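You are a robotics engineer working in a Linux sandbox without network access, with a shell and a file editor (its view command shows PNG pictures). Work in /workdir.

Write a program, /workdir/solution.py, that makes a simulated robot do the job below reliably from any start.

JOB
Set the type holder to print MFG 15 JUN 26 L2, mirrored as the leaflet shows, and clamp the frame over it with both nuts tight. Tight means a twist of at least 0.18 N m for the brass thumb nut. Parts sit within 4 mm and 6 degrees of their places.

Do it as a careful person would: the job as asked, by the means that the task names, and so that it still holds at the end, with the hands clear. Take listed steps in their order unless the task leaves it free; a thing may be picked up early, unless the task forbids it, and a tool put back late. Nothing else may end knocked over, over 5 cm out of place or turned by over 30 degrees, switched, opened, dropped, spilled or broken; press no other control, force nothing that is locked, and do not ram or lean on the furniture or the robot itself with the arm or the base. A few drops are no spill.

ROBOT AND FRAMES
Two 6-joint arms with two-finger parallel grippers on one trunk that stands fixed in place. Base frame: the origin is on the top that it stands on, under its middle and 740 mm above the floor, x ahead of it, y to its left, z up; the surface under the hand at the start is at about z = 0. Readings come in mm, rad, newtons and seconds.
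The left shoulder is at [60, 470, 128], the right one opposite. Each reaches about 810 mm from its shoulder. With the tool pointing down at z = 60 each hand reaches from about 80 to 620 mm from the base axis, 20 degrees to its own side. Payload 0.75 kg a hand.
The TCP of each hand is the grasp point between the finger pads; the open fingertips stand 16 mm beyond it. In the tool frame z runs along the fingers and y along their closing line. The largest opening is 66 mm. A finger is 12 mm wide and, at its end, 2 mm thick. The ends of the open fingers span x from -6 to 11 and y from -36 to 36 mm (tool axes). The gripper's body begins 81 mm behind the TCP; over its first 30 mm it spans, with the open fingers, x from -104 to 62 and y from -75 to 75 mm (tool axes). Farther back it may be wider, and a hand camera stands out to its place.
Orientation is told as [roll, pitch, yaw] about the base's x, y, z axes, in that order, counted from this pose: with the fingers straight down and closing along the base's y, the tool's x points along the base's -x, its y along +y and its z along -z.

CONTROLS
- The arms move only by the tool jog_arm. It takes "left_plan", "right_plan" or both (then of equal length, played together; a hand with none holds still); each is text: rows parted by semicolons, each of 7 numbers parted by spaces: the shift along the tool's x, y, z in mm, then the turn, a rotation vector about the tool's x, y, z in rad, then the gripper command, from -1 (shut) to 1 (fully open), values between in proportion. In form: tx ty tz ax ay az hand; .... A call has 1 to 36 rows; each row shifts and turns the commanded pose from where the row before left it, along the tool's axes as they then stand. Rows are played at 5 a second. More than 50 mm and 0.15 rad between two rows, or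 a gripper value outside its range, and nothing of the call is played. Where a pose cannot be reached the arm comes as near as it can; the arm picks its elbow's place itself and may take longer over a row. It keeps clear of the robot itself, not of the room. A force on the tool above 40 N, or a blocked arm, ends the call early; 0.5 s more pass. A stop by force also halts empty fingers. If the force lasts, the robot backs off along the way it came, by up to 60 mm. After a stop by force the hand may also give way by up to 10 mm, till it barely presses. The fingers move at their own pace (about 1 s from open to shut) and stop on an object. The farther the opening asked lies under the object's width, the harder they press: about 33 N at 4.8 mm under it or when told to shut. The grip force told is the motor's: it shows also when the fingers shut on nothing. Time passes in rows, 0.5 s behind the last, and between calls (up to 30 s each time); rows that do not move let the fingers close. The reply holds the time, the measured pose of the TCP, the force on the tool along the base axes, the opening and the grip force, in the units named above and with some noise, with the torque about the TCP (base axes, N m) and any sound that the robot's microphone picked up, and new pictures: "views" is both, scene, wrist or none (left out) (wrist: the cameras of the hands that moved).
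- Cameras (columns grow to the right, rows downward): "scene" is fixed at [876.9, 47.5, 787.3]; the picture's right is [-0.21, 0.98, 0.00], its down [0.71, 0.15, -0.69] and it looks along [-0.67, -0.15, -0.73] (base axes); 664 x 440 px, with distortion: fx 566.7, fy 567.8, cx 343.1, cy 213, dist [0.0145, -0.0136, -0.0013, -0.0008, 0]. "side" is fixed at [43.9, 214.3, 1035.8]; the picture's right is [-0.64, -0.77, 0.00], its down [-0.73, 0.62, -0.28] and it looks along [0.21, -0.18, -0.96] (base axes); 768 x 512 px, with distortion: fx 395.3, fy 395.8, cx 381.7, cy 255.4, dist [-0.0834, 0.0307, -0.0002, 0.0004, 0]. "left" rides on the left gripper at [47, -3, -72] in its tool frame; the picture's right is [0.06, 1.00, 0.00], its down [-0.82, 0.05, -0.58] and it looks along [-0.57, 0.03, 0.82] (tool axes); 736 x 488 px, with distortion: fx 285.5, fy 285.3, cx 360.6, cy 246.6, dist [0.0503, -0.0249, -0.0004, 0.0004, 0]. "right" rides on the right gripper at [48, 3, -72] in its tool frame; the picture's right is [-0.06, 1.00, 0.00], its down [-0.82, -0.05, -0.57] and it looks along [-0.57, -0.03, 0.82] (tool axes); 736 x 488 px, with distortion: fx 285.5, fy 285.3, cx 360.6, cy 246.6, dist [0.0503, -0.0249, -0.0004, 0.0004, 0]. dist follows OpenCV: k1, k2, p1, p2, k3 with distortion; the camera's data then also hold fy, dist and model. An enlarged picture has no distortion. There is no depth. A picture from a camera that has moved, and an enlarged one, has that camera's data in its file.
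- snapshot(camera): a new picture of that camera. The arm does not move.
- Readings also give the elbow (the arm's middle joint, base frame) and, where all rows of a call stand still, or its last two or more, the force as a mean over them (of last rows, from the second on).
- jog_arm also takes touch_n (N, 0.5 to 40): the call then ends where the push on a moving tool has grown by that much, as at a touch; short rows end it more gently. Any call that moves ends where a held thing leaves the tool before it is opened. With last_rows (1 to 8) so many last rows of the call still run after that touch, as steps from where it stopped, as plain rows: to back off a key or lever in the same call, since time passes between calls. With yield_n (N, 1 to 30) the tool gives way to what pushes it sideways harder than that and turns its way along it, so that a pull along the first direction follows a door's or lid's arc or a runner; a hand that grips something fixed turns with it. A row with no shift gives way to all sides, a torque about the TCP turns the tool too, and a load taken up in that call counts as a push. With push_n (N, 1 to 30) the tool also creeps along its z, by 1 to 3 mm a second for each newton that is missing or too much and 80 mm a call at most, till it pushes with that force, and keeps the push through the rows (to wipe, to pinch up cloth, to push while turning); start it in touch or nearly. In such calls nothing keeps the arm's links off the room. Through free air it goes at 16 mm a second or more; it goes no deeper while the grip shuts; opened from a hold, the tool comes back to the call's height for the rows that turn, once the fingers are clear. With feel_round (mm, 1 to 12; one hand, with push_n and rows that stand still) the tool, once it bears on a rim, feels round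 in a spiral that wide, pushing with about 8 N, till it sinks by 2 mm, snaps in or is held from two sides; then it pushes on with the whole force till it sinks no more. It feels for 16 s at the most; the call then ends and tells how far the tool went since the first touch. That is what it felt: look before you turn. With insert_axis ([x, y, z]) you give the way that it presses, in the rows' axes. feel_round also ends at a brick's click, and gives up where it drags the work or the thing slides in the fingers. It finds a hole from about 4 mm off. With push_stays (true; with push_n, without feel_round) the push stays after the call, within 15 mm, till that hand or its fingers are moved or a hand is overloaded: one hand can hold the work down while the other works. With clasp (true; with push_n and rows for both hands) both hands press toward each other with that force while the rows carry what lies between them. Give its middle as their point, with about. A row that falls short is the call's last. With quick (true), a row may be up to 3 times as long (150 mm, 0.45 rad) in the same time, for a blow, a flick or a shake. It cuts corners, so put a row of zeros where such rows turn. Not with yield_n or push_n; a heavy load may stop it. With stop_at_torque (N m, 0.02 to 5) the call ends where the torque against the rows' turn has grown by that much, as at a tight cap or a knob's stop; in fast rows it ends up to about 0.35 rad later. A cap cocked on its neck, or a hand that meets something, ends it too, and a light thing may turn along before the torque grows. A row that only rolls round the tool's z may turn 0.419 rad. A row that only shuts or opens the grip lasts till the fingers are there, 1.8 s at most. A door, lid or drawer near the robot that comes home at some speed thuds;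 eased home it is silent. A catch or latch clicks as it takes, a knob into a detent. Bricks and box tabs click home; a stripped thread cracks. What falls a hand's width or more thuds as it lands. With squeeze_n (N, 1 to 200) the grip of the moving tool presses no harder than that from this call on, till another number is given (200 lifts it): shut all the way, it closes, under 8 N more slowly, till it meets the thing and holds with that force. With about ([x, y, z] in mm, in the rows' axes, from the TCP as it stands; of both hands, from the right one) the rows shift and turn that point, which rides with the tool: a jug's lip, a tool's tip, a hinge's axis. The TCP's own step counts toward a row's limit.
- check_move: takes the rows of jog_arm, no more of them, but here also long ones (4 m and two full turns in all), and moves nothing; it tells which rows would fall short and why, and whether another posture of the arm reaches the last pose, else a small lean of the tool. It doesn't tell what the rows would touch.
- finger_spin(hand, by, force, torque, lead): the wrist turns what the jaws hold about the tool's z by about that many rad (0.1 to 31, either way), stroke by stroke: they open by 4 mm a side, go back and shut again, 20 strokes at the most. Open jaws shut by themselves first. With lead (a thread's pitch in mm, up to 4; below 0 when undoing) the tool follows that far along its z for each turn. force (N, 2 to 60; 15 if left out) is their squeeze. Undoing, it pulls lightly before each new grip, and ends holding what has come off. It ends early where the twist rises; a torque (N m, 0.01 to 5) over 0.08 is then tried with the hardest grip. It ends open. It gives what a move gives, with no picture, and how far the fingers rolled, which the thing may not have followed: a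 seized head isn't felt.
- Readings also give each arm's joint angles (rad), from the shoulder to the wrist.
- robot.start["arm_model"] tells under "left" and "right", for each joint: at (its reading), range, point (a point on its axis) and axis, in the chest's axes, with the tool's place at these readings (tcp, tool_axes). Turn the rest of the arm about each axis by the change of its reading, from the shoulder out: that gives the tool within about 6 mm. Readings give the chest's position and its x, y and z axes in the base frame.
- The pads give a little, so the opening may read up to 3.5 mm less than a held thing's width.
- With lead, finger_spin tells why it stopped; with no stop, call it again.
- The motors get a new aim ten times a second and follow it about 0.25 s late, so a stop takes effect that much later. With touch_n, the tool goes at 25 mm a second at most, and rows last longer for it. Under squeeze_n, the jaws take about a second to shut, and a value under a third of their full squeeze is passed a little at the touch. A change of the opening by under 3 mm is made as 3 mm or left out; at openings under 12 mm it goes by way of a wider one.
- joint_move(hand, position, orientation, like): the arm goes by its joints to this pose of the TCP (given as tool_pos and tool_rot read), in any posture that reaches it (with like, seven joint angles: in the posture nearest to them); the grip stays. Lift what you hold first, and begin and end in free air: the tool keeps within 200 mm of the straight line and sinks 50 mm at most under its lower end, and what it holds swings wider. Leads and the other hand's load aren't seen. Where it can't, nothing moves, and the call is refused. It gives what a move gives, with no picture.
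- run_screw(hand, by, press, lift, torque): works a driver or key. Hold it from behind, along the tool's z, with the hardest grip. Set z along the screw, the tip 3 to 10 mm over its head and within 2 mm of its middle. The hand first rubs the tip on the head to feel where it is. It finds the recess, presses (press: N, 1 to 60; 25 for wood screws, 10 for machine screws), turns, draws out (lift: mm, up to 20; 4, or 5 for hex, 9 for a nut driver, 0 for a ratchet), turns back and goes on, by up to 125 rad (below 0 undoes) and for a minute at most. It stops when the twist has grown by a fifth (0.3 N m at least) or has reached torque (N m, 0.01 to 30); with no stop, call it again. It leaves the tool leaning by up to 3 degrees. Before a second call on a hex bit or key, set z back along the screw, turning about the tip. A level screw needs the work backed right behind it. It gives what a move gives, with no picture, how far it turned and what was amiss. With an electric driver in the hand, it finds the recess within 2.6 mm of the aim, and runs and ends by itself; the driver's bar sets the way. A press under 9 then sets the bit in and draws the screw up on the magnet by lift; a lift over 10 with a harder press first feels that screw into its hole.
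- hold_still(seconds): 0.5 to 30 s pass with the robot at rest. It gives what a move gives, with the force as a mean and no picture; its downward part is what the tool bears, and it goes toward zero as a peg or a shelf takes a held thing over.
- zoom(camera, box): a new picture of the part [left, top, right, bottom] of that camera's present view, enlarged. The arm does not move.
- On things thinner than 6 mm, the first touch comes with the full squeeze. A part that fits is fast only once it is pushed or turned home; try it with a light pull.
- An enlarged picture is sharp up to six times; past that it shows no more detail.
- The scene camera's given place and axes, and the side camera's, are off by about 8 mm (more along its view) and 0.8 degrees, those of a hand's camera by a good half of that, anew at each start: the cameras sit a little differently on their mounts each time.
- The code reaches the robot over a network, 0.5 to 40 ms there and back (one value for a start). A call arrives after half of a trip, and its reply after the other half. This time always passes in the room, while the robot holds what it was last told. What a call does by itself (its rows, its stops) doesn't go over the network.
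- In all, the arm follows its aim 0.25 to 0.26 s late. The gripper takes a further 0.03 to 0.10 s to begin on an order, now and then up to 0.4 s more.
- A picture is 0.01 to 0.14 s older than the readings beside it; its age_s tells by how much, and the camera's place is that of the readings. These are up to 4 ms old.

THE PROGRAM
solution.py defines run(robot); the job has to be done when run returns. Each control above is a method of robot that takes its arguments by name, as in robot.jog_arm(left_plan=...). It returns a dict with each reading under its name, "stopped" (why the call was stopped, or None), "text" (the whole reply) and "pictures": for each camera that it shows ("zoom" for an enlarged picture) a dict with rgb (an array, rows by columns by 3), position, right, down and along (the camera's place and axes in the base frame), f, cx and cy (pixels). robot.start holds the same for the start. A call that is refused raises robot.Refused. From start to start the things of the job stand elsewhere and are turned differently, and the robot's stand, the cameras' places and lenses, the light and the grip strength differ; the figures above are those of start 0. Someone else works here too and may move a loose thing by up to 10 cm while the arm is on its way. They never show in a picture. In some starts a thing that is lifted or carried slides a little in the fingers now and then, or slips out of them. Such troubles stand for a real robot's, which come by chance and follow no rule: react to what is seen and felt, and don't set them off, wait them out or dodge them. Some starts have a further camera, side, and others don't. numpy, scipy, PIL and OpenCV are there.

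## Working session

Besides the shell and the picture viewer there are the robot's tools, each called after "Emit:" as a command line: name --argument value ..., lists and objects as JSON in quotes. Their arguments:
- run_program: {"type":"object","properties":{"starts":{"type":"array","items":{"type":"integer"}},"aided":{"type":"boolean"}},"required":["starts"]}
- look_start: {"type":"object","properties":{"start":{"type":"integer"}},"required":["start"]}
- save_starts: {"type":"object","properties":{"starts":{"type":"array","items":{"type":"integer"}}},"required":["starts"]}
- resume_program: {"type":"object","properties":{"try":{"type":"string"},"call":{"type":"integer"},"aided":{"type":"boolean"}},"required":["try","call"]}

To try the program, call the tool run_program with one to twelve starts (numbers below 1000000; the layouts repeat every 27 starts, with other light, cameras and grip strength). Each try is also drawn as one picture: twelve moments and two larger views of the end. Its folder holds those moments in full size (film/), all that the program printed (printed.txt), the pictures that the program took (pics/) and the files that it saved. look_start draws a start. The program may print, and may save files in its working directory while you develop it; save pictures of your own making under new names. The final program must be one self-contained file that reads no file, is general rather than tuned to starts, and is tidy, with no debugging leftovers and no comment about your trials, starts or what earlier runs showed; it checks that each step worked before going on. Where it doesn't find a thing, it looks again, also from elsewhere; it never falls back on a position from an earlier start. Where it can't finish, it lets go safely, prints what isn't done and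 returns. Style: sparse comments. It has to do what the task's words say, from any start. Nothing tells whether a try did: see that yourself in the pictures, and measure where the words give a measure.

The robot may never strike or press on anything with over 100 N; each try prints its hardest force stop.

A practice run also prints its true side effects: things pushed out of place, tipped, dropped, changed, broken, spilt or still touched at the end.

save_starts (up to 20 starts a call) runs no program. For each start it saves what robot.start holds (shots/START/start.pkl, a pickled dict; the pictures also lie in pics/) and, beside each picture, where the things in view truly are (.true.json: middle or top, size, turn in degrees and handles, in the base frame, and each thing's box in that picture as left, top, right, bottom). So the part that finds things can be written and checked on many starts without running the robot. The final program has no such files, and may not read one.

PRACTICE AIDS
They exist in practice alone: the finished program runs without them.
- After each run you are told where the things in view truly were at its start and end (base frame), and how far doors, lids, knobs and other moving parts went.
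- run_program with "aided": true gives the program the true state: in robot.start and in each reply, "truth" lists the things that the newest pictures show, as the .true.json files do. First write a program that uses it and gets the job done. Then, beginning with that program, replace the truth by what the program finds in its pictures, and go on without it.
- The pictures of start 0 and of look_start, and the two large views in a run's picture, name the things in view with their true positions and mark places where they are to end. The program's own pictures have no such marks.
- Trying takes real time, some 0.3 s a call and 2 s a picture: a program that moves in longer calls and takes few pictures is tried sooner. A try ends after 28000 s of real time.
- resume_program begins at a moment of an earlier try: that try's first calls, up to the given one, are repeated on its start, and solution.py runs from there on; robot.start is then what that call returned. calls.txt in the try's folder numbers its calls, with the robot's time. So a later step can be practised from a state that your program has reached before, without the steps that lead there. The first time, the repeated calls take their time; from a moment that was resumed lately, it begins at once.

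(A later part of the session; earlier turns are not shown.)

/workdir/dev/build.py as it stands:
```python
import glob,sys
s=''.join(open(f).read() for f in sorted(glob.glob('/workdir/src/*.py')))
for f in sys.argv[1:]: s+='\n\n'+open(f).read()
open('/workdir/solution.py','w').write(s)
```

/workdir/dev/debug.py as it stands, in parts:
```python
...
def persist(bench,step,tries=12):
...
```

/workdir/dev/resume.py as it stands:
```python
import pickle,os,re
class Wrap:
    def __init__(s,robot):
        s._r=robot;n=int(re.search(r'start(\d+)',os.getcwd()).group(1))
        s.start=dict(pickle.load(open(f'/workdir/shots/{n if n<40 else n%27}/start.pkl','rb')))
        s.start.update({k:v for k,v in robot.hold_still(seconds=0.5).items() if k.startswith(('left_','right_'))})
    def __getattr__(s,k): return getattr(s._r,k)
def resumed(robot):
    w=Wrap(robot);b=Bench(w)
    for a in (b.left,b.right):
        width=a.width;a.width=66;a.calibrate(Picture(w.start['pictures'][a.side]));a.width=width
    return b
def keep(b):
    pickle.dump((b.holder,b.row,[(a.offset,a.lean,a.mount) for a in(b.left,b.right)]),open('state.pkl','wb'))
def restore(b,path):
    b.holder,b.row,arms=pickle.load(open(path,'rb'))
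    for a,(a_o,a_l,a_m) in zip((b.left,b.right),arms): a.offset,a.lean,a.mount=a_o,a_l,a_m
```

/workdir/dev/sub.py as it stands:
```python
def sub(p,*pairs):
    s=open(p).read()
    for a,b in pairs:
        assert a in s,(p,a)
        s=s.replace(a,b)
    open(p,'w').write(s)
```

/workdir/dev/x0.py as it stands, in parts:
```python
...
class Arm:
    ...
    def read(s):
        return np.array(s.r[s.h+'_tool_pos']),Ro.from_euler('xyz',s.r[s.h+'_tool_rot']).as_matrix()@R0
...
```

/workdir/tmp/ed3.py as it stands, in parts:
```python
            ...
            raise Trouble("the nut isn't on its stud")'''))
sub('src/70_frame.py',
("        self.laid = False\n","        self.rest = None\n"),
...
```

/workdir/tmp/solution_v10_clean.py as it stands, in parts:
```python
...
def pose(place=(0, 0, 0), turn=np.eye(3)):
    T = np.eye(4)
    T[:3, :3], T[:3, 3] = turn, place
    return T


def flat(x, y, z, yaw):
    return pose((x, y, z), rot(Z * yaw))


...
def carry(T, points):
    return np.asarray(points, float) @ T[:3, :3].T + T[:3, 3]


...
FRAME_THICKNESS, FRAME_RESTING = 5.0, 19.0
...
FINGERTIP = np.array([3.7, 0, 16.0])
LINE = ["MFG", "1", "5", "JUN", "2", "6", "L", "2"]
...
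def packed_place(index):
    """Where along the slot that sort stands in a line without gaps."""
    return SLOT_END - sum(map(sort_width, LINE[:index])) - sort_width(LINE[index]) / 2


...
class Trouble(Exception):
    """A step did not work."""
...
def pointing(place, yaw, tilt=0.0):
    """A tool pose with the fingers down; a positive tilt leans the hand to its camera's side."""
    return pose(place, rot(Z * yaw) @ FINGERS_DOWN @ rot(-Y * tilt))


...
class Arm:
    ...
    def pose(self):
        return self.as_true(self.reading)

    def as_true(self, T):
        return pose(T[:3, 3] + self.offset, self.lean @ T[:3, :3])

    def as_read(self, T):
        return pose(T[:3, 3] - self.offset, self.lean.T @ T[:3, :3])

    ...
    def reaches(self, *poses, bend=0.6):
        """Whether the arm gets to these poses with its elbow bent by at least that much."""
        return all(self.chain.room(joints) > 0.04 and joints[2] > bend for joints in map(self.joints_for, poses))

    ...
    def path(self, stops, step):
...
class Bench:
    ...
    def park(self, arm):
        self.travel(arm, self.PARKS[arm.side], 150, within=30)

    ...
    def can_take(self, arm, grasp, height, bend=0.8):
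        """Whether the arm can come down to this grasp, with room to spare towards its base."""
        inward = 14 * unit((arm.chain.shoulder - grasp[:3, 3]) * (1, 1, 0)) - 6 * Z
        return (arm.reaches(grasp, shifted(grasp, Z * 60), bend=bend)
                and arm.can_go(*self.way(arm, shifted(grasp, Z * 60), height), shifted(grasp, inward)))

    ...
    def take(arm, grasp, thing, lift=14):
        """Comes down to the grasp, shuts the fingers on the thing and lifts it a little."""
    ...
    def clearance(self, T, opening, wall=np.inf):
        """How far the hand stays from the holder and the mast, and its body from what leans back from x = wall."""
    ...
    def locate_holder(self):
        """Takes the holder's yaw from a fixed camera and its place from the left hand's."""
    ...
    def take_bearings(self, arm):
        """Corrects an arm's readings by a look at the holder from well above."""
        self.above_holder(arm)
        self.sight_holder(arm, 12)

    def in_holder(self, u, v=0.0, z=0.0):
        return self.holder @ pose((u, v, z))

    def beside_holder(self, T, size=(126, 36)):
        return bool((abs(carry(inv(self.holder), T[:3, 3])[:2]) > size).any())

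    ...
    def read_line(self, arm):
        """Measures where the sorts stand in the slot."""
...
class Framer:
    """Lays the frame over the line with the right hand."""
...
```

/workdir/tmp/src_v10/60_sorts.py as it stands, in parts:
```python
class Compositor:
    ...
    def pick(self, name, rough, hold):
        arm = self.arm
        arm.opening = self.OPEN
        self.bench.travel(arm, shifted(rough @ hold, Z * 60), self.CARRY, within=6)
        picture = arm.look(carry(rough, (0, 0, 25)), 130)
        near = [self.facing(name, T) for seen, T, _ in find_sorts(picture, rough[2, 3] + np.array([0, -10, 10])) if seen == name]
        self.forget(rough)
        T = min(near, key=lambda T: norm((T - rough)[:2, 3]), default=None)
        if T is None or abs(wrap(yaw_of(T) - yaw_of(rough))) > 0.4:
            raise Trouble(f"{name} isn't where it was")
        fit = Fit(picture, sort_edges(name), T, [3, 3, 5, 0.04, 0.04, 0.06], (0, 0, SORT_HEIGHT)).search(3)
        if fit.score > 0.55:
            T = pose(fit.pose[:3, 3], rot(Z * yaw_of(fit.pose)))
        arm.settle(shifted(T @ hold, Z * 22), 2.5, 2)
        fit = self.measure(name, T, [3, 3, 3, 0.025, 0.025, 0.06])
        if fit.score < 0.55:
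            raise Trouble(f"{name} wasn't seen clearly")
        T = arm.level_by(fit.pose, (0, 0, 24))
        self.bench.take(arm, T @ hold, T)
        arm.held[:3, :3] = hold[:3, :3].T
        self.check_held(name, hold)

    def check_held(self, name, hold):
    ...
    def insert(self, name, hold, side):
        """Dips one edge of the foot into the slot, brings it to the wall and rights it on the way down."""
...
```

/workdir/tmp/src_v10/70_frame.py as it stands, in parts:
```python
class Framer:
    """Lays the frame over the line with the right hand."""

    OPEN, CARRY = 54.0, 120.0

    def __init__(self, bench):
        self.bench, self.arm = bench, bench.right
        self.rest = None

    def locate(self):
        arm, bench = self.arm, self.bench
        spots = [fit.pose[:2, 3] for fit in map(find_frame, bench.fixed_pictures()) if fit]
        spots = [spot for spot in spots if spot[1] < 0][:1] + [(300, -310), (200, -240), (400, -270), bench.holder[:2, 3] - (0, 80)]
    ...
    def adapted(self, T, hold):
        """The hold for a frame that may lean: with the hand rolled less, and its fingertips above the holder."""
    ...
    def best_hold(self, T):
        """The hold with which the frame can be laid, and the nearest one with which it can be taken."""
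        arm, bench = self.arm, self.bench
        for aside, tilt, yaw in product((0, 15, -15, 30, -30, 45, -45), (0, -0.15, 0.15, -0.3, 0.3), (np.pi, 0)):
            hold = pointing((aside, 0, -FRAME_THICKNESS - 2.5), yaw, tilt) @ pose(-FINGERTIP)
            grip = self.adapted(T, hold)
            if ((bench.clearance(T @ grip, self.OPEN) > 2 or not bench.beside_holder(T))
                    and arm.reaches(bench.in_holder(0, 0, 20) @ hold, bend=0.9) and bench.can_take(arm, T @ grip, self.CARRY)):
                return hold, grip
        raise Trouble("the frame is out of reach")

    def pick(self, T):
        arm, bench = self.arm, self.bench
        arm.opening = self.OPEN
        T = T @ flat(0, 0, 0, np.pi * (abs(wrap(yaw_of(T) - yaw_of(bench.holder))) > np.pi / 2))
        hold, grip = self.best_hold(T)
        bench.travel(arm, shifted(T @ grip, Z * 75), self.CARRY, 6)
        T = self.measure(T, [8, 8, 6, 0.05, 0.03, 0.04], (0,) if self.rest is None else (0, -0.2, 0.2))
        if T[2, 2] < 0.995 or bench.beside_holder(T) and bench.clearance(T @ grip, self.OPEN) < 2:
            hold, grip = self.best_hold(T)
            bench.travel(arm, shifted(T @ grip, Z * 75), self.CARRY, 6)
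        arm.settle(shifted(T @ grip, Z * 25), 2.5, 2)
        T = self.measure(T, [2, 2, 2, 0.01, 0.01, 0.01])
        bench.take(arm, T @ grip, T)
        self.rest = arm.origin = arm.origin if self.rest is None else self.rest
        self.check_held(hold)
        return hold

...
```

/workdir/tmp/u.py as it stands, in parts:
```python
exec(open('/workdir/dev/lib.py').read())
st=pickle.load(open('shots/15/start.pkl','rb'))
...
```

View /workdir/tmp/a.png

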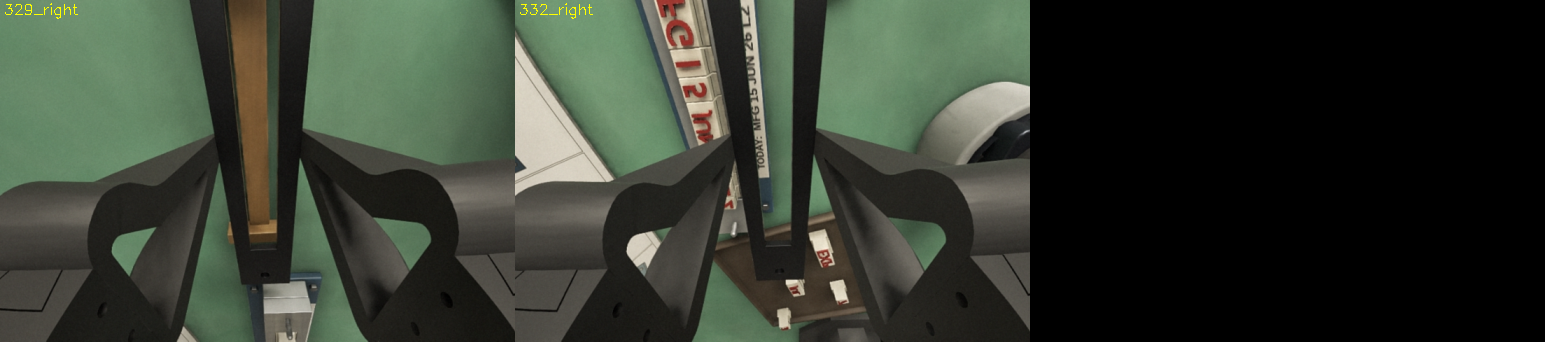

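```bash
cd /workdir && cat > tmp/ed.py <<'E'
import sys;sys.path.insert(0,'/workdir/dev')
from sub import sub
sub('src/70_frame.py',
("    OPEN, CARRY = 54.0, 120.0\n","    OPEN, PINCH, BAR, CARRY = 54.0, 21.0, 14.65, 120.0\n"),
('''        """The hold with which the frame can be laid, and the nearest one with which it can be taken."""
        arm, bench = self.arm, self.bench
        for aside, tilt, yaw in product((0, 15, -15, 30, -30, 45, -45), (0, -0.15, 0.15, -0.3, 0.3), (np.pi, 0)):
            hold = pointing((aside, 0, -FRAME_THICKNESS - 2.5), yaw, tilt) @ pose(-FINGERTIP)
            grip = self.adapted(T, hold)
            if ((bench.clearance(T @ grip, self.OPEN) > 2 or not bench.beside_holder(T))
                    and arm.reaches(bench.in_holder(0, 0, 20) @ hold, bend=0.9) and bench.can_take(arm, T @ grip, self.CARRY)):
                return hold, grip
        raise Trouble("the frame is out of reach")
''','''        """The hold with which the frame can be laid, and the nearest one with which it can be taken.

        Where there is no room for that, a hold by one bar with which it can be put back on its rest.
        """
        arm, bench = self.arm, self.bench
        bars = (0,) if self.rest is None or not bench.beside_holder(T) else (0, -self.BAR, self.BAR)
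        for bar, aside, tilt, yaw in product(bars, (0, 15, -15, 30, -30, 45, -45), (0, -0.15, 0.15, -0.3, 0.3), (np.pi, 0)):
            hold = pointing((aside, bar, -FRAME_THICKNESS - 2.5), yaw, tilt) @ pose(-FINGERTIP)
            grip = self.adapted(T, hold)
            opening, goal = (self.PINCH, arm.as_true(self.rest)) if bar else (self.OPEN, bench.in_holder(0, 0, 20))
            if ((bench.clearance(T @ grip, opening) > 2 or not bench.beside_holder(T))
                    and arm.reaches(goal @ hold, bend=0.9) and bench.can_take(arm, T @ grip, self.CARRY)):
                arm.opening = opening
                return hold, grip
        raise Trouble("the frame is out of reach")
'''),
('''        arm.opening = self.OPEN
        T = T @ flat(''','''        T = T @ flat('''),
("bench.clearance(T @ grip, self.OPEN) < 2:\n            hold","bench.clearance(T @ grip, arm.opening) < 2:\n            hold"),
('''        bench.take(arm, T @ grip, T)
        self.rest = arm.origin = arm.origin if self.rest is None else self.rest
        self.check_held(hold)
''','''        part = pose(Y * carry(hold, FINGERTIP)[1])
        bench.take(arm, T @ grip, T @ part)
        self.rest = arm.origin if self.rest is None else self.rest
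        arm.origin = self.rest @ part
        if arm.opened == self.PINCH:
            raise Trouble("the frame is held by one bar only")
        self.check_held(hold)
'''))
E
python3 tmp/ed.py; sed -n 1,200p src/60_sorts.py | grep -n "packed\|def " | head -30; sed -n 50,80p dev/debug.py; ls shots | head -50 | tr '\n' ' '
```

```text
9:    def __init__(self, bench):
14:    def survey(self, x, y):
28:    def standing(self, name):
32:    def locate(self, name):
50:    def remember(self, name, T, likeness):
55:    def forget(self, T):
58:    def facing(self, name, T):
64:    def hold(name, tilt):
68:    def free_end(self):
72:    def measure(self, name, guess, spread, span=60):
76:    def pick(self, name, rough, hold):
98:    def check_held(self, name, hold):
109:    def insert(self, name, hold, side):
117:        def at(u, inside, depth, roll=0.15):
121:        def edge():
150:    def push_home(self, name):
153:        home, u = packed_place(len(bench.row) - 1), -np.inf
164:    def close_up(self, name):
172:    def setting_hold(self, name, T):
182:    def restage(self, name, T):
199:    def set_sort(self, name):
            print(f"{max(bench.left.reply['clock'],bench.right.reply['clock']):.0f} {type(e).__name__ if not isinstance(e,Trouble) else ''} {str(e)[:60] if 'left the tool' not in str(e) else ''}")
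            log(traceback.format_exc() if not isinstance(e,Trouble) else '!!! '+str(e));raise
    r=_op(bench,wrapped,tries)
    pickle.dump((bench.holder,bench.row,[(a.offset,a.lean,a.mount) for a in(bench.left,bench.right)]),open(f'state{len(bench.row)}.pkl','wb'))
    return r
_og=Fitter.nut_gap
def _ng(s,*a):
    g=_og(s,*a);log('gap',g);return g
Fitter.nut_gap=_ng
for _c in (Compositor,Framer,Fitter):
    def _w(o):
        def check_held(s,*a):
            arm=getattr(s,'arm',None) or a[0]
            try: o(s,*a)
            finally: log('   held',carry(inv(arm.held),FINGERTIP)-carry(a[-1],FINGERTIP),np.degrees(rotvec(arm.held@a[-1])))
        return check_held
    _c.check_held=_w(_c.check_held)
_ml=Arm.measure_load;_mn=[0]
def _measure_load(self,picture,model,spread,pivot=(0,0,0)):
    name='nut_edges' if isinstance(model,partial) else model.__closure__[0].cell_contents if model.__closure__ else model.__name__
    before=self.held.copy();s=_ml(self,picture,model,spread,pivot);_mn[0]+=1
    pickle.dump(dict(rgb=picture.rgb,K=picture.K,free=picture.free,camera=inv(self.pose)@picture.camera,name=name,before=before,after=self.held,spread=spread,pivot=pivot,down=self.pose[2,:3]),open(f'ov/load{_mn[0]:03d}.pkl','wb'))
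    return s
Arm.measure_load=_measure_load
0 1 10 11 12 13 14 15 16 17 18 19 2 20 21 22 23 24 25 26 27 28 29 3 30 31 32 33 34 35 36 37 38 39 4 5 6 7 8 9 
```

```bash
cd /workdir && grep -n -A4 "^def packed_place" src/*.py | cut -c1-150; cat > dev/t14.py <<'E'
def run(robot):
    b=resumed(robot);b.park(b.right);b.locate_holder()
    b.row=[(n,packed_place(k)) for k,n in enumerate(LINE)]
    b.take_bearings(b.right);b.read_line(b.right)
    f=Framer(b);f.rest=b.right.as_read(flat(256,-345,FRAME_RESTING,np.radians(-90)))
    print(persist(b,f.fit_frame),persist(b,b.withdraw))
E
python3 dev/build.py dev/resume.py dev/t14.py dev/debug.py
```

```text
src/30_models.py:182:def packed_place(index):
src/30_models.py-183-    """Where along the slot that sort stands in a line without gaps."""
src/30_models.py-184-    return SLOT_END - sum(map(sort_width, LINE[:index])) - sort_width(LINE[index]) / 2
src/30_models.py-185-
src/30_models.py-186-
```

Emit:
resume_program --try "093_start190" --call 333

```text
start 190: the program ran to its end; ended at 491 s after 112 calls; force stops 0; side effects: none; picture: runs/094_start190/film.png
truly, at the start (base frame, mm): mfg type middle [209.0, 279.0, 19.0], turned -73.0 degrees; figure one type middle [119.0, 191.0, 19.0], turned -73.0 degrees; figure five type middle [190.0, 152.0, 19.0], turned -73.0 degrees; june type middle [138.0, 318.0, 19.0], turned -73.0 degrees; figure two type middle [85.0, 301.0, 19.0], turned -73.0 degrees; figure six type middle [243.0, 168.0, 19.0], turned -73.0 degrees; letter l type middle [155.0, 263.0, 19.0], turned -73.0 degrees; figure two type middle [226.0, 224.0, 19.0], turned -73.0 degrees; clamp frame middle [256.0, -345.0, 17.0], turned -90.0 degrees; brass thumb nut middle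 [144.0, -135.0, 6.0], turned 90.0 degrees; brass thumb nut middle [34.0, -262.0, 6.0], turned -89.0 degrees; leaflet middle [454.0, 56.0, 133.0], turned -85.0 degrees; figure three type middle [192.0, 334.0, 19.0], turned -73.0 degrees; july type middle [172.0, 207.0, 19.0], turned -73.0 degrees; type case middle [164.0, 235.0, 6.0], turned -73.0 degrees; figure seven type middle [102.0, 246.0, 19.0], turned -73.0 degrees
truly, at the end (base frame, mm): mfg type middle [235.0, -111.0, 39.0], turned -90.0 degrees; figure one type middle [235.0, -86.0, 39.0], turned -90.0 degrees; figure five type middle [235.0, -72.0, 39.0], turned -90.0 degrees; june type middle [235.0, -47.0, 39.0], turned -90.0 degrees; figure two type middle [235.0, 20.0, 39.0], turned -90.0 degrees; figure six type middle [235.0, -8.0, 39.0], turned -90.0 degrees; letter l type middle [235.0, 6.0, 39.0], turned -90.0 degrees; figure two type middle [235.0, -22.0, 39.0], turned -90.0 degrees; clamp frame middle [184.0, -55.0, 8.0], turned -90.0 degrees; brass thumb nut middle [144.0, -135.0, 6.0], turned 90.0 degrees; brass thumb nut middle [34.0, -262.0, 6.0], turned -89.0 degrees; figure three type middle [192.0, 334.0, 19.0], turned -73.0 degrees; frame rest middle [256.0, -345.0, 7.0], turned -90.0 degrees; july type middle [172.0, 207.0, 19.0], turned -73.0 degrees; type case middle [164.0, 235.0, 6.0], turned -73.0 degrees; figure seven type middle [102.0, 246.0, 19.0], turned -73.0 degrees
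423  the frame is out of reach
430  the frame is out of reach
436  the frame is out of reach
441  the frame is out of reach
447  the frame is out of reach
452  the frame is out of reach
457  the frame is out of reach
462  the frame is out of reach
468  the frame is out of reach
474  the frame is out of reach
480  the frame is out of reach
486  the frame is out of reach
False True
```

```bash
cd /workdir && sed -n 1,200p runs/094_start190/log.txt | grep -n "fit\|!!" | sed -n 14,50p | cut -c1-190; ls runs/094_start190/ov | head -60 | tr '\n' ' '
```

```text
20:   fit24 read_line<run s0.76 n81 d[-0.1  0.2 -0. ][-0.   0.  -0.1] e[0.1 0.1 0.2] H:[59.6 -1.  -9.2] [ 0.  -0.1 -0.2]
21:   fit25 read_line<run s0.94 n17 d[ 0.8 -0.1 -0. ][ 0.   0.  -0.2] e[0.1 0.4 0.2] H:[35.5 -1.3 -9.3] [ 0.  -0.2 -0.3]
22:   fit26 read_line<run s0.90 n26 d[1.5 0.1 0. ][-0.  -0.   0.1] e[0.1 0.2 0.2] H:[22.3 -1.1 -9.3] [ 0.  -0.2 -0. ]
23:   fit27 read_line<run s0.46 n39 d[ 3.  -0.1 -0. ][-0.  -0.   0.5] e[0.1 0.2 0.2] H:[-1.3 -1.2 -9.4] [ 0.  -0.2  0.4]
24:   fit28 read_line<run s0.76 n22 d[ 4.9  0.4 -0. ][ 0. -0.  0.] e[0.1 0.2 0.2] H:[-24.4  -0.7  -9.4] [ 0.  -0.2 -0.1]
25:   fit29 read_line<run s0.42 n11 d[-3.3  0.6  0. ][-0.   0.  -0.1] e[0.2 0.3 0.2] H:[-46.6  -0.4  -9.4] [ 0.  -0.2 -0.2]
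26:   fit30 read_line<run s0.70 n19 d[-3.3 -0.5  0. ][-0.   0.  -0.1] e[0.2 0.2 0.2] H:[-60.5  -1.5  -9.5] [ 0.  -0.2 -0.1]
27:   fit31 read_line<run s0.57 n17 d[ 7.9  1.2 -0. ][ 0.  -0.   0.2] e[0.2 0.2 0.2] H:[-63.4   0.2  -9.5] [ 0.  -0.2  0.2]
28:## fit_frame 
30:   fit32 sight_holder<on_holder s0.72 n313 d[-4.7  0.9  3.4][-0.9 -2.2 -1.1] e[0.9 0.6 0.6] 
31:   fit33 best_frame<on_holder s0.56 n187 d[-4.7 -0.4  1.4][0.5 0.7 0.2] e[0.3 0.1 0.3] H:[-4.7 -0.3  6.7] [0.3 0.2 0.1]
32:   fit34 best_frame<on_holder s0.73 n185 d[-5.8 -0.9  1.2][ 3.1 -0.5 -0.1] e[0.3 0.1 0.4] H:[-5.9 -0.8  7.6] [ 2.9 -1.  -0.2]
33:   fit35 best_frame<on_holder s0.72 n182 d[-6.5 -1.  -3.9][ 2.3  2.5 -0.3] e[0.3 0.1 0.4] H:[-6.3 -0.9  8.1] [ 2.2 -1.4 -0.3]
34:   fit36 best_frame<on_holder s0.70 n179 d[-5.3 -1.1 -4.4][ 2.9 -3.1  0.2] e[0.4 0.1 0.4] H:[-5.6 -1.   8.3] [ 2.7 -0.2 -0. ]
35:   fit37 best_frame<on_holder s0.68 n178 d[-9.1 -4.4 -3.7][ 5.4 -0.7 -0.1] e[0.2 0.1 0.4] H:[-9.2 -4.3 17.7] [ 5.3 -1.2 -0.2]
36:   fit38 best_frame<on_holder s0.60 n181 d[-9.3  1.7  0.2][ 4.8 -0.   0.1] e[0.5 0.5 0.4] H:[-9.4  9.6 17.6] [-29.7  -0.5  -0.2]
37:   fit39 best_frame<on_holder s0.64 n173 d[ 1.   2.8 -0.4][-11.5  -0.5   0.1] e[0.4 0.1 0.3] H:[ 0.8 -5.4 19.7] [22.7 -1.  -0. ]
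38:   fit40 find_bar<find_frame s0.48 n53 d[-3.4 -1.6 -1.4][ 0.1  0.  -0.9] e[8.  2.1 6.4] H:[ 201.7 -141.3  -18.4] [ 0.1  0.  12.5]
39:   fit41 find_bar<find_frame s0.42 n44 d[-0.8 -2.3 -1. ][ 0.   0.  -0.8] e[7.1 2.  6. ] H:[ 272.5 -125.6  -18. ] [ 0.   0.  12.5]
40:   fit42 find_bar<find_frame s0.50 n59 d[-8.8  0.  -2.3][ 0. -0. -1.] e[4.8 2.1 6.3] H:[ 128.  -156.8  -19.3] [ 0.1 -0.  12.3]
41:   fit43 find_bar<find_frame s0.40 n48 d[16.8 -0.9  3.5][ 0.   0.2 -1.3] e[4.5 2.1 6.4] H:[  85.2 -167.6  -13.5] [ 0.   0.2 12. ]
42:   fit44 find_bar<find_frame s0.40 n76 d[2.2 1.9 5.2][ 0.   0.1 -0.8] e[0.8 1.8 4.3] H:[-301.4    5.1  -11.8] [-0.   0.1 17. ]
43:   fit45 find_bar<find_frame s0.67 n129 d[ 6.3 -1.4 -1. ][ 0.1 -0.1  3.6] e[0.8 1.  4.3] H:[-252.9 -137.5  -18. ] [ 0.1 -0.1 16.9]
44:   fit46 find_bar<find_frame s0.90 n166 d[  3.8 -10.4  -6.6][0.2 0.1 0.1] e[0.7 1.2 4.2] H:[  8.8 -44.8 -23.6] [ 0.2  0.1 -0.1]
45:   fit47 find_bar<find_frame s0.25 n43 d[-13.6  10.5   7.9][ 0.  -0.   0.8] e[1.3 3.5 5.3] H:[194.5 248.5  -9.1] [  0.   -0.  -26.4]
47:   fit48 find_bar<find_frame s0.49 n96 d[-1.5 -4.2  4.3][ 1.6  1.2 -1.3] e[1.4 2.4 2.3] H:[ -7.4 217.4 -12.7] [1.5 1.3 3. ]
48:   fit49 find_bar<find_frame s0.90 n261 d[ -0.   -4.5 -21.3][ 2.2 -0.5 -1. ] e[0.7 0.2 1.1] H:[  4.9 -38.9 -38.3] [ 2.2 -0.5 -1.2]
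49:   fit50 find_bar<find_frame s0.27 n69 d[-1.2  7.8  9.4][-0.  -1.6  2.5] e[3.7 3.2 5. ] H:[-289.8   13.8   -7.6] [ 0.2 -1.6 15.8]
50:   fit51 find_bar<find_frame s0.61 n87 d[-6.2  2.6  0.9][-1.3 -0.4  1. ] e[1.3 5.3 5.1] H:[-80.7 216.  -16.1] [-1.2 -0.5  5.3]
51:!! the frame is out of reach
52:!!! the frame is out of reach
54:## fit_frame 
56:   fit52 sight_holder<on_holder s0.73 n313 d[-2.3 -0.2  2. ][-0.  -0.7 -0.2] e[1.  0.5 0.6] 
57:   fit53 best_frame<on_holder s0.59 n194 d[-5.1 -0.2  0.9][0.4 0.6 0.1] e[0.3 0.1 0.3] H:[-5.2 -0.1  5.8] [0.3 0.4 0.1]
58:   fit54 best_frame<on_holder s0.74 n187 d[-5.9 -0.6  0.3][ 4.1 -0.1 -0.1] e[0.3 0.1 0.3] H:[-6.  -0.6  6.2] [ 4.  -0.3 -0.1]
59:   fit55 best_frame<on_holder s0.72 n182 d[-9.5 -4.1  5.8][ 4.8  2.9 -0.3] e[0.3 0.1 0.3] H:[-9.9 -4.1 17.1] [ 4.8 -0.8 -0.2]
60:   fit56 best_frame<on_holder s0.74 n188 d[-5.7 -0.9 -4.8][ 2.8 -3.   0.2] e[0.4 0.1 0.4] H:[-6.  -0.9  7.5] [2.7 0.2 0. ]
011.jpg 012.jpg 013.jpg 014.jpg 015.jpg 016.jpg 017.jpg 018.jpg 019.jpg 020.jpg 021.jpg 022.jpg 023.jpg 024.jpg 025.jpg 026.jpg 027.jpg 028.jpg 029.jpg 030.jpg 031.jpg 032.jpg 033.jpg 034.jpg 035.jpg 036.jpg 037.jpg 038.jpg 039.jpg 040.jpg 041.jpg 042.jpg 043.jpg 044.jpg 045.jpg 046.jpg 047.jpg 048.jpg 049.jpg 050.jpg 051.jpg 052.jpg 053.jpg 054.jpg 055.jpg 056.jpg 057.jpg 058.jpg 059.jpg 060.jpg 061.jpg 062.jpg 063.jpg 064.jpg 065.jpg 066.jpg 067.jpg 068.jpg 069.jpg 070.jpg 
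```

```bash
cd /workdir && python3 tmp/cat.py tmp/a.png 2 1.0 runs/094_start190/ov/049.jpg runs/094_start190/ov/032.jpg; grep -n -B1 -A32 "^def find_bars" src/35_find.py | cut -c1-170; grep "find_bar<find_frame s0.[789]" runs/094_start190/log.txt | cut -c1-150 | head -20
```

```text
127-
128:def find_bars(picture, z, width, light, most=4):
129-    """Poses at which something as long as the holder may lie on the green top."""
130-    scale = 0.25
131-    thing = np.clip(1.3 - picture.tint(GREEN) / 0.15, 0, 1) * (light | (picture.soft.mean(2) < 0.9 * top_brightness(picture)))
132-    thing, _ = picture.from_above(thing, z, scale, 0.45)
133-    best, yaws = np.full(thing.shape, -1.0), np.zeros(thing.shape)
134-    y, x = np.mgrid[-38:39, -38:39] / scale
135-    for yaw in np.arange(-np.pi, 0, np.pi / 40):
136-        along, across = abs(x * np.cos(yaw) + y * np.sin(yaw)), abs(y * np.cos(yaw) - x * np.sin(yaw))
137-        inside = (along < 124) & (across < width / 2)
138-        around = (along < 146) & (across < width / 2 + 26) & ((along > 130) | (across > width / 2 + 6))
139-        value = cv2.filter2D(thing, -1, (inside / inside.sum() - around / around.sum()).astype(np.float32))
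140-        best, yaws = np.maximum(best, value), np.where(value > best, yaw, yaws)
141-    found = []
142-    while len(found) < most and best.max() > 0.3:
143-        row, column = np.unravel_index(best.argmax(), best.shape)
144-        found.append(flat(*(np.array([column, row]) / scale + TABLE_LOW), z, yaws[row, column]))
145-        cv2.circle(best, (int(column), int(row)), int(70 * scale), -1, -1)
146-    return found
147-
148-
149-def lightness(picture, T):
150-    """How light a bar's two ends are against the green top."""
151-    spots = picture.pixels(carry(T, [(x, y, 0) for x in (-100, -90, 90, 100) for y in (-14, 14)]))
152-    spots = spots[picture.shows(spots)]
153-    return float(np.median(picture.sample(spots)) / top_brightness(picture)) if len(spots) else np.nan
154-
155-
156-def find_bar(picture, model, z, width, light, slack):
157-    """The best fit of the holder (light) or the frame (dark); the camera may be turned by slack."""
158-    fits = []
159-    for guess in find_bars(picture, z - 0.1 * width, width, light):
160-        guess[2, 3] = z
   fit46 find_bar<find_frame s0.90 n166 d[  3.8 -10.4  -6.6][0.2 0.1 0.1] e[0.7 1.2 4.2] H:[  8.8 -44.8 -23.6] [ 0.2  0.1 -0.1]
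   fit49 find_bar<find_frame s0.90 n261 d[ -0.   -4.5 -21.3][ 2.2 -0.5 -1. ] e[0.7 0.2 1.1] H:[  4.9 -38.9 -38.3] [ 2.2 -0.5 -1.2]
   fit65 find_bar<find_frame s0.91 n167 d[  3.7 -10.6  -5.8][0.2 0.1 0.2] e[0.7 1.2 4.2] H:[  8.6 -45.  -22.8] [0.2 0.1 0. ]
   fit68 find_bar<find_frame s0.90 n254 d[ -1.6  -7.1 -21.1][ 3.8 -0.3 -0.8] e[0.6 0.3 1.1] H:[  3.4 -37.5 -38.1] [ 3.8 -0.3 -1. ]
   fit85 find_bar<find_frame s0.70 n137 d[ 1.6 -2.5  2.6][0.1 0.  3.7] e[0.9 1.  4.4] H:[-257.2 -139.6  -14.4] [ 0.1  0.  17. ]
   fit86 find_bar<find_frame s0.91 n168 d[  3.7 -10.6  -5.9][0.2 0.1 0.1] e[0.7 1.2 4.2] H:[  8.6 -45.  -22.9] [ 0.2  0.1 -0. ]
   fit88 find_bar<find_frame s0.88 n207 d[ -2.2  -2.4 -24.3][-0.3 -0.1 -0.9] e[0.7 0.2 1.1] H:[  2.7 -40.8 -41.3] [-0.3 -0.1 -1. ]
   fit104 find_bar<find_frame s0.89 n164 d[  3.6 -10.6  -5.7][0.2 0.1 0.2] e[0.8 1.3 4.4] H:[  8.5 -45.  -22.7] [0.2 0.1 0. ]
   fit107 find_bar<find_frame s0.91 n265 d[ -2.1  -5.5 -24.9][ 1.7  0.1 -0.8] e[0.7 0.2 1.1] H:[  2.9 -39.9 -41.9] [ 1.7  0.1 -1. ]
   fit123 find_bar<find_frame s0.90 n165 d[  3.7 -10.6  -5.8][0.2 0.1 0.1] e[0.8 1.3 4.4] H:[  8.7 -45.  -22.8] [ 0.2  0.1 -0. ]
   fit126 find_bar<find_frame s0.91 n266 d[ -2.4  -5.2 -23.6][ 1.2  0.2 -0.9] e[0.7 0.2 1.2] H:[  2.5 -39.6 -40.6] [ 1.2  0.2 -1.1]
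   fit142 find_bar<find_frame s0.91 n168 d[  3.7 -10.5  -6.3][0.2 0.1 0.2] e[0.8 1.3 4.3] H:[  8.6 -44.9 -23.3] [0.2 0.1 0. ]
   fit143 find_bar<find_frame s0.71 n140 d[ 1.8 -2.7  3.3][0.1 0.  3.6] e[0.8 1.  4.2] H:[-256.9 -139.8  -13.7] [ 0.1  0.1 16.9]
   fit145 find_bar<find_frame s0.91 n213 d[ -6.1  -1.6 -24. ][-0.4  0.2 -0.6] e[0.7 0.2 1.1] H:[  2.9 -40.  -41. ] [-0.4  0.2 -0.8]
   fit162 find_bar<find_frame s0.91 n168 d[  3.5 -10.6  -5.9][0.2 0.1 0.1] e[0.8 1.3 4.5] H:[  8.5 -45.  -22.9] [ 0.2  0.1 -0.1]
   fit165 find_bar<find_frame s0.92 n270 d[ -6.   -1.6 -25.6][ 1.5  0.4 -0.7] e[0.7 0.2 1.2] H:[  2.9 -40.  -42.6] [ 1.5  0.4 -0.8]
   fit182 find_bar<find_frame s0.91 n167 d[  3.5 -10.7  -5.4][0.2 0.1 0.1] e[0.8 1.3 4.4] H:[  8.5 -45.1 -22.4] [ 0.2  0.1 -0. ]
   fit185 find_bar<find_frame s0.92 n268 d[ -1.5  -4.8 -25.5][ 1.2 -0.3 -0.8] e[0.7 0.2 1.1] H:[  3.5 -39.2 -42.5] [ 1.2 -0.3 -0.9]
   fit203 find_bar<find_frame s0.92 n170 d[  3.6 -10.6  -5.8][0.2 0.1 0.1] e[0.8 1.3 4.3] H:[  8.5 -45.  -22.8] [ 0.2  0.1 -0.1]
   fit205 find_bar<find_frame s0.90 n265 d[ -2.3  -2.  -25.5][ 0.6  0.5 -0.8] e[0.8 0.1 1.1] H:[  2.7 -40.3 -42.5] [ 0.6  0.5 -0.9]
```

View /workdir/tmp/a.png

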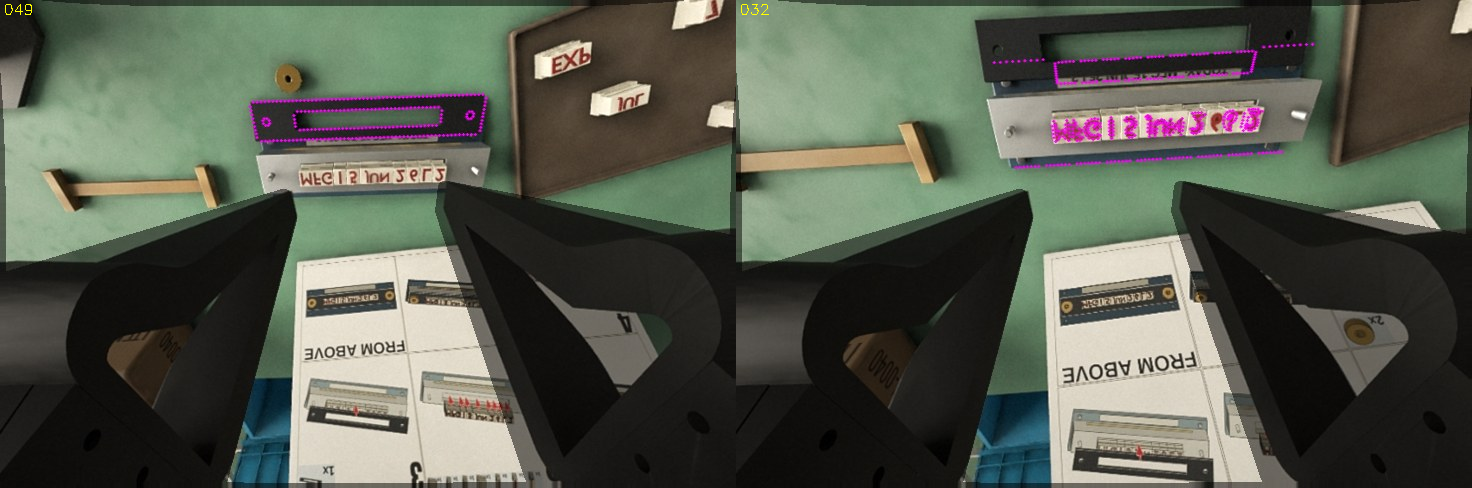

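Emit:
save_starts --starts '[190]'

```text
shots/190: start.pkl, pics/000_scene.true.json, pics/000_right.true.json, pics/000_left.true.json, pics/000_side.true.json
```

```bash
cd /workdir && sed -i 's|{n if n<40 else n%27}|{n if os.path.exists(f"/workdir/shots/{n}") else n%27}|' dev/resume.py && python3 dev/build.py dev/resume.py dev/t14.py dev/debug.py && python3 -c "import ast;ast.parse(open('solution.py').read())"; ls shots/190
```

```text
pics
start.pkl
```

Emit:
resume_program --try "093_start190" --call 333

```text
start 190: the program ran to its end; ended at 518 s after 87 calls; force stops 0; side effects: none; picture: runs/096_start190/film.png
truly, at the start (base frame, mm): mfg type middle [209.0, 279.0, 19.0], turned -73.0 degrees; figure one type middle [119.0, 191.0, 19.0], turned -73.0 degrees; figure five type middle [190.0, 152.0, 19.0], turned -73.0 degrees; june type middle [138.0, 318.0, 19.0], turned -73.0 degrees; figure two type middle [85.0, 301.0, 19.0], turned -73.0 degrees; figure six type middle [243.0, 168.0, 19.0], turned -73.0 degrees; letter l type middle [155.0, 263.0, 19.0], turned -73.0 degrees; figure two type middle [226.0, 224.0, 19.0], turned -73.0 degrees; clamp frame middle [256.0, -345.0, 17.0], turned -90.0 degrees; brass thumb nut middle [144.0, -135.0, 6.0], turned 90.0 degrees; brass thumb nut middle [34.0, -262.0, 6.0], turned -89.0 degrees; leaflet middle [454.0, 56.0, 133.0], turned -85.0 degrees; figure three type middle [192.0, 334.0, 19.0], turned -73.0 degrees; july type middle [172.0, 207.0, 19.0], turned -73.0 degrees; type case middle [164.0, 235.0, 6.0], turned -73.0 degrees; figure seven type middle [102.0, 246.0, 19.0], turned -73.0 degrees
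truly, at the end (base frame, mm): mfg type middle [235.0, -111.0, 39.0], turned -90.0 degrees; figure one type middle [235.0, -86.0, 39.0], turned -90.0 degrees; figure five type middle [235.0, -72.0, 39.0], turned -90.0 degrees; june type middle [235.0, -47.0, 39.0], turned -90.0 degrees; figure two type middle [235.0, 20.0, 39.0], turned -90.0 degrees; figure six type middle [235.0, -8.0, 39.0], turned -90.0 degrees; letter l type middle [235.0, 6.0, 39.0], turned -90.0 degrees; figure two type middle [235.0, -22.0, 39.0], turned -90.0 degrees; clamp frame middle [235.0, -49.0, 39.0], turned -90.0 degrees; brass thumb nut middle [144.0, -135.0, 6.0], turned 90.0 degrees; brass thumb nut middle [34.0, -262.0, 6.0], turned -89.0 degrees; figure three type middle [192.0, 334.0, 19.0], turned -73.0 degrees; frame rest middle [255.0, -345.0, 7.0], turned -90.0 degrees; july type middle [172.0, 207.0, 19.0], turned -73.0 degrees; type case middle [164.0, 235.0, 6.0], turned -73.0 degrees; figure seven type middle [102.0, 246.0, 19.0], turned -73.0 degrees
439  the frame is held by one bar only
True True
```

```bash
cd /workdir && sed -n '/## fit_frame/,$p' runs/096_start190/log.txt | grep -v "best_frame\|find_bar<find_frame s0.[0-7]" | head -n 42 | cut -c1-175
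```

```text
## fit_frame 
417 r travel<above_holder at[233.2 -92.1 189.4] miss[-0.7  0.5 -0.6][ 0.  -0.1 -0.4] F[-5.8 -9.5 -4. ] w53.5 g0 
   fit27 sight_holder<on_holder s0.80 n346 d[ 0.6 -0.6 -0.2][0.1 0.2 0. ] e[0.6 0.4 0.5] 
   fit41 find_bar<find_frame s0.90 n165 d[  3.7 -10.7  -5.4][0.2 0.1 0.2] e[0.8 1.3 4.4] H:[ -2.1 -48.6 -22.4] [0.2 0.1 0. ]
420 r travel<overview at[175.7 -42.8 260.2] miss[0.4 0.9 0.2][-0.3 -0.1 -0.3] F[ -3.2 -13.   -6.6] w53.5 g0 
   fit43 find_bar<find_frame s0.92 n272 d[  0.7  -7.9 -10.9][ 2.5 -1.1 -1.1] e[0.7 0.2 1. ] H:[  3.  -45.8 -27.9] [ 2.5 -1.1 -1.2]
425 r travel<pick at[172.5 -98.8  92.5] miss[0.3 0.5 1.5][ 0.6 -0.3  0.4] F[1.  2.2 2.9] w20.5 g0 
   fit47 pick<fit_frame s0.60 n120 d[ 3.  -5.  -5.4][ 1.3 -0.1  2.2] e[0.7 0.1 1. ] H:[  6.  -50.6 -33.4] [ 3.7 -1.3  1. ]
   fit48 pick<fit_frame s0.72 n172 d[ 0.7 -4.1 -1.3][ 2.2 -0.   2.1] e[0.8 0.2 0.9] H:[  3.6 -50.  -28.5] [-6.7 -0.8  0.8]
   fit49 pick<fit_frame s0.85 n166 d[ 1.3 -5.3  1.4][1.8 1.9 1.8] e[0.6 0.2 1.3] H:[  4.1 -51.3 -27.7] [15.8  0.4  0.9]
432 r travel<pick at[166.1 -46.3  90.3] miss[-0.1  0.2 -1.1][-0.3 -0.2 -0.3] F[1.3 2.2 4.3] w20.5 g0 
433 r settle<pick at[165.2 -45.4  42.3] miss[-1.   1.1  0.9][-0.  -0.1  0.1] F[0.1 0.9 3.7] w20.5 g0 
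   fit50 pick<fit_frame s0.92 n189 d[-2.8  4.5  3.7][ 0.   0.5 -0.7] e[0.8 0.  0.4] H:[  1.2 -48.  -23. ] [15.8  1.   0.3]
434 r settle<take at[170.4 -43.3  29. ] miss[ 0.9  0.2 -1.2][-0.4 -0.1  0.2] F[-1.3  0.2  3.1] w20.5 g0 
435 r settle<take at[169.8 -44.   27.9] miss[ 0.3 -0.4 -2.3][-0.1  0.2 -0.1] F[ 0.9 11.1 -3.1] w20.5 g0 
436 r settle<take at[170.8 -43.7  23.2] miss[ 1.3 -0.2  2. ][ 0.2 -0.2 -0.2] F[1.1 0.5 3.4] w20.5 g0 
437 r settle<take at[170.  -44.1  21.1] miss[ 0.5 -0.5 -0.1][ 0.   0.2 -0.3] F[0.4 0.1 3.9] w20.5 g0 
438 r take<pick at[169.5 -43.7  20.8] miss[-0.  -0.1 -0.4][ 0.2  0.2 -0.3] F[0.2 2.7 4.9] w10.0 g33 
439 r take<pick at[169.1 -45.3  31.6] miss[-0.4 -1.8 -3.6][-0.5 -0.  -0.3] F[ 0.5 -0.1 -7.1] w10.0 g33 
!! the frame is held by one bar only
!!! the frame is held by one bar only
440 l free_hands<persist at[246.5 330.5 242.9] miss[-3.5  0.5  2.9][-1.  -0.7  0.6] F[ 0.3 -1.5 -0.1] w35.8 g0 
446 r travel<put_down at[ 238.7 -338.7   52.3] miss[-3.3  2.5  3.2][ 2.2 -0.1  0.2] F[0.7 0.4 3. ] w10.0 g33 
447 r settle<travel at[ 241.4 -342.1   47.9] miss[-0.6 -0.9 -1.2][-0.3 -0.1  0. ] F[-4.6 -5.4 -1.7] w10.0 g33 
448 r lower<put_down at[ 242.  -340.9   42.8] miss[ 0.6  1.2 -0.1][ 0.1 -0.1  0. ] F[ 2.  -1.2  2.6] w10.0 g33 
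449 r lower<put_down at[ 241.8 -340.4   38.1] miss[0.4 1.7 0.2][ 0.2 -0.  -0. ] F[2.6 0.  3.6] w10.0 g33 
450 r lower<put_down at[ 242.1 -340.1   33.4] miss[0.7 2.  0.5][ 0.2 -0.1 -0.1] F[ 1.1 -1.1  7. ] w10.0 g32 
451 r lower<put_down at[ 242.3 -339.9   32.4] miss[0.9 2.2 4.5][ 0.2 -0.2 -0.2] F[-2.3 -4.6 21.4] w10.0 g32 
452 r lower<put_down at[ 242.1 -339.6   32.4] miss[0.7 2.5 1. ][ 0.1 -0.3  0.3] F[-2.1 -4.2 -2.7] w10.0 g33 
453 r put_down<free_hands at[ 241.8 -339.2   32.7] miss[0.4 2.9 1.3][ 0.1 -0.1  0.4] F[-3.7 -3.  -2.6] w21.0 g0 
455 r rise<put_down at[ 240.2 -340.7   80.1] miss[-1.6 -1.5 -2.6][-0.3  0.2 -0.2] F[ 0.1  0.  -5.1] w21.0 g0 
457 r rise<free_hands at[ 240.3 -341.1  130.8] miss[ 0.1 -0.4  0.8][ 0.1  0.2 -0.2] F[-1.8  0.6 -5.4] w21.0 g0 
458 r free_hands<persist at[ 240.5 -341.5  131.2] miss[ 0.3 -0.8  1.2][-0.1  0.1 -0.2] F[-1.  -1.6 -5.4] w36.0 g0 
## fit_frame 
462 r travel<above_holder at[238.3 -92.8 188.3] miss[ 4.4 -0.2 -1.7][-0.5 -0.8 -0.7] F[-3.9 -8.2 -3.3] w36.0 g0 
   fit51 sight_holder<on_holder s0.97 n425 d[-0.3  0.   0.3][-0.1 -0.1 -0.1] e[0.5 0.4 0.3] 
   fit65 find_bar<find_frame s0.80 n140 d[1.9 3.5 0.4][0.  0.1 2.4] e[1.8 1.9 4.7] H:[292.7  32.8 -16.6] [ 0.   0.1 -2.3]
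466 r travel<overview at[ 238.9 -351.9  260.6] miss[-0.1 -2.6  0.6][ 0.9 -0.2 -0.2] F[3.8 4.2 4. ] w36.0 g0 
   fit67 find_bar<find_frame s0.94 n285 d[-1.3  0.4 -0.2][-0.8 -0.3  1.9] e[0.6 0.1 0.6] H:[301.1  14.  -17.2] [-0.8 -0.2 -2.7]
470 r travel<pick at[ 247.4 -340.1  102.7] miss[-1.5  2.9  0.4][0.1 0.2 0.3] F[1.2 0.4 3.5] w54.0 g0 
   fit71 pick<fit_frame s0.95 n271 d[-2.2  5.7  0.4][-0.4  0.   1.7] e[0.7 0.1 0.5] H:[299.2  19.8 -16.8] [-1.2 -0.2 -1. ]
   fit72 pick<fit_frame s0.88 n247 d[-0.4  5.2  3.8][ 5.  -0.3  1.7] e[1.  0.2 1. ] H:[301.   19.8 -14.6] [-7.3 -0.2 -1. ]
```

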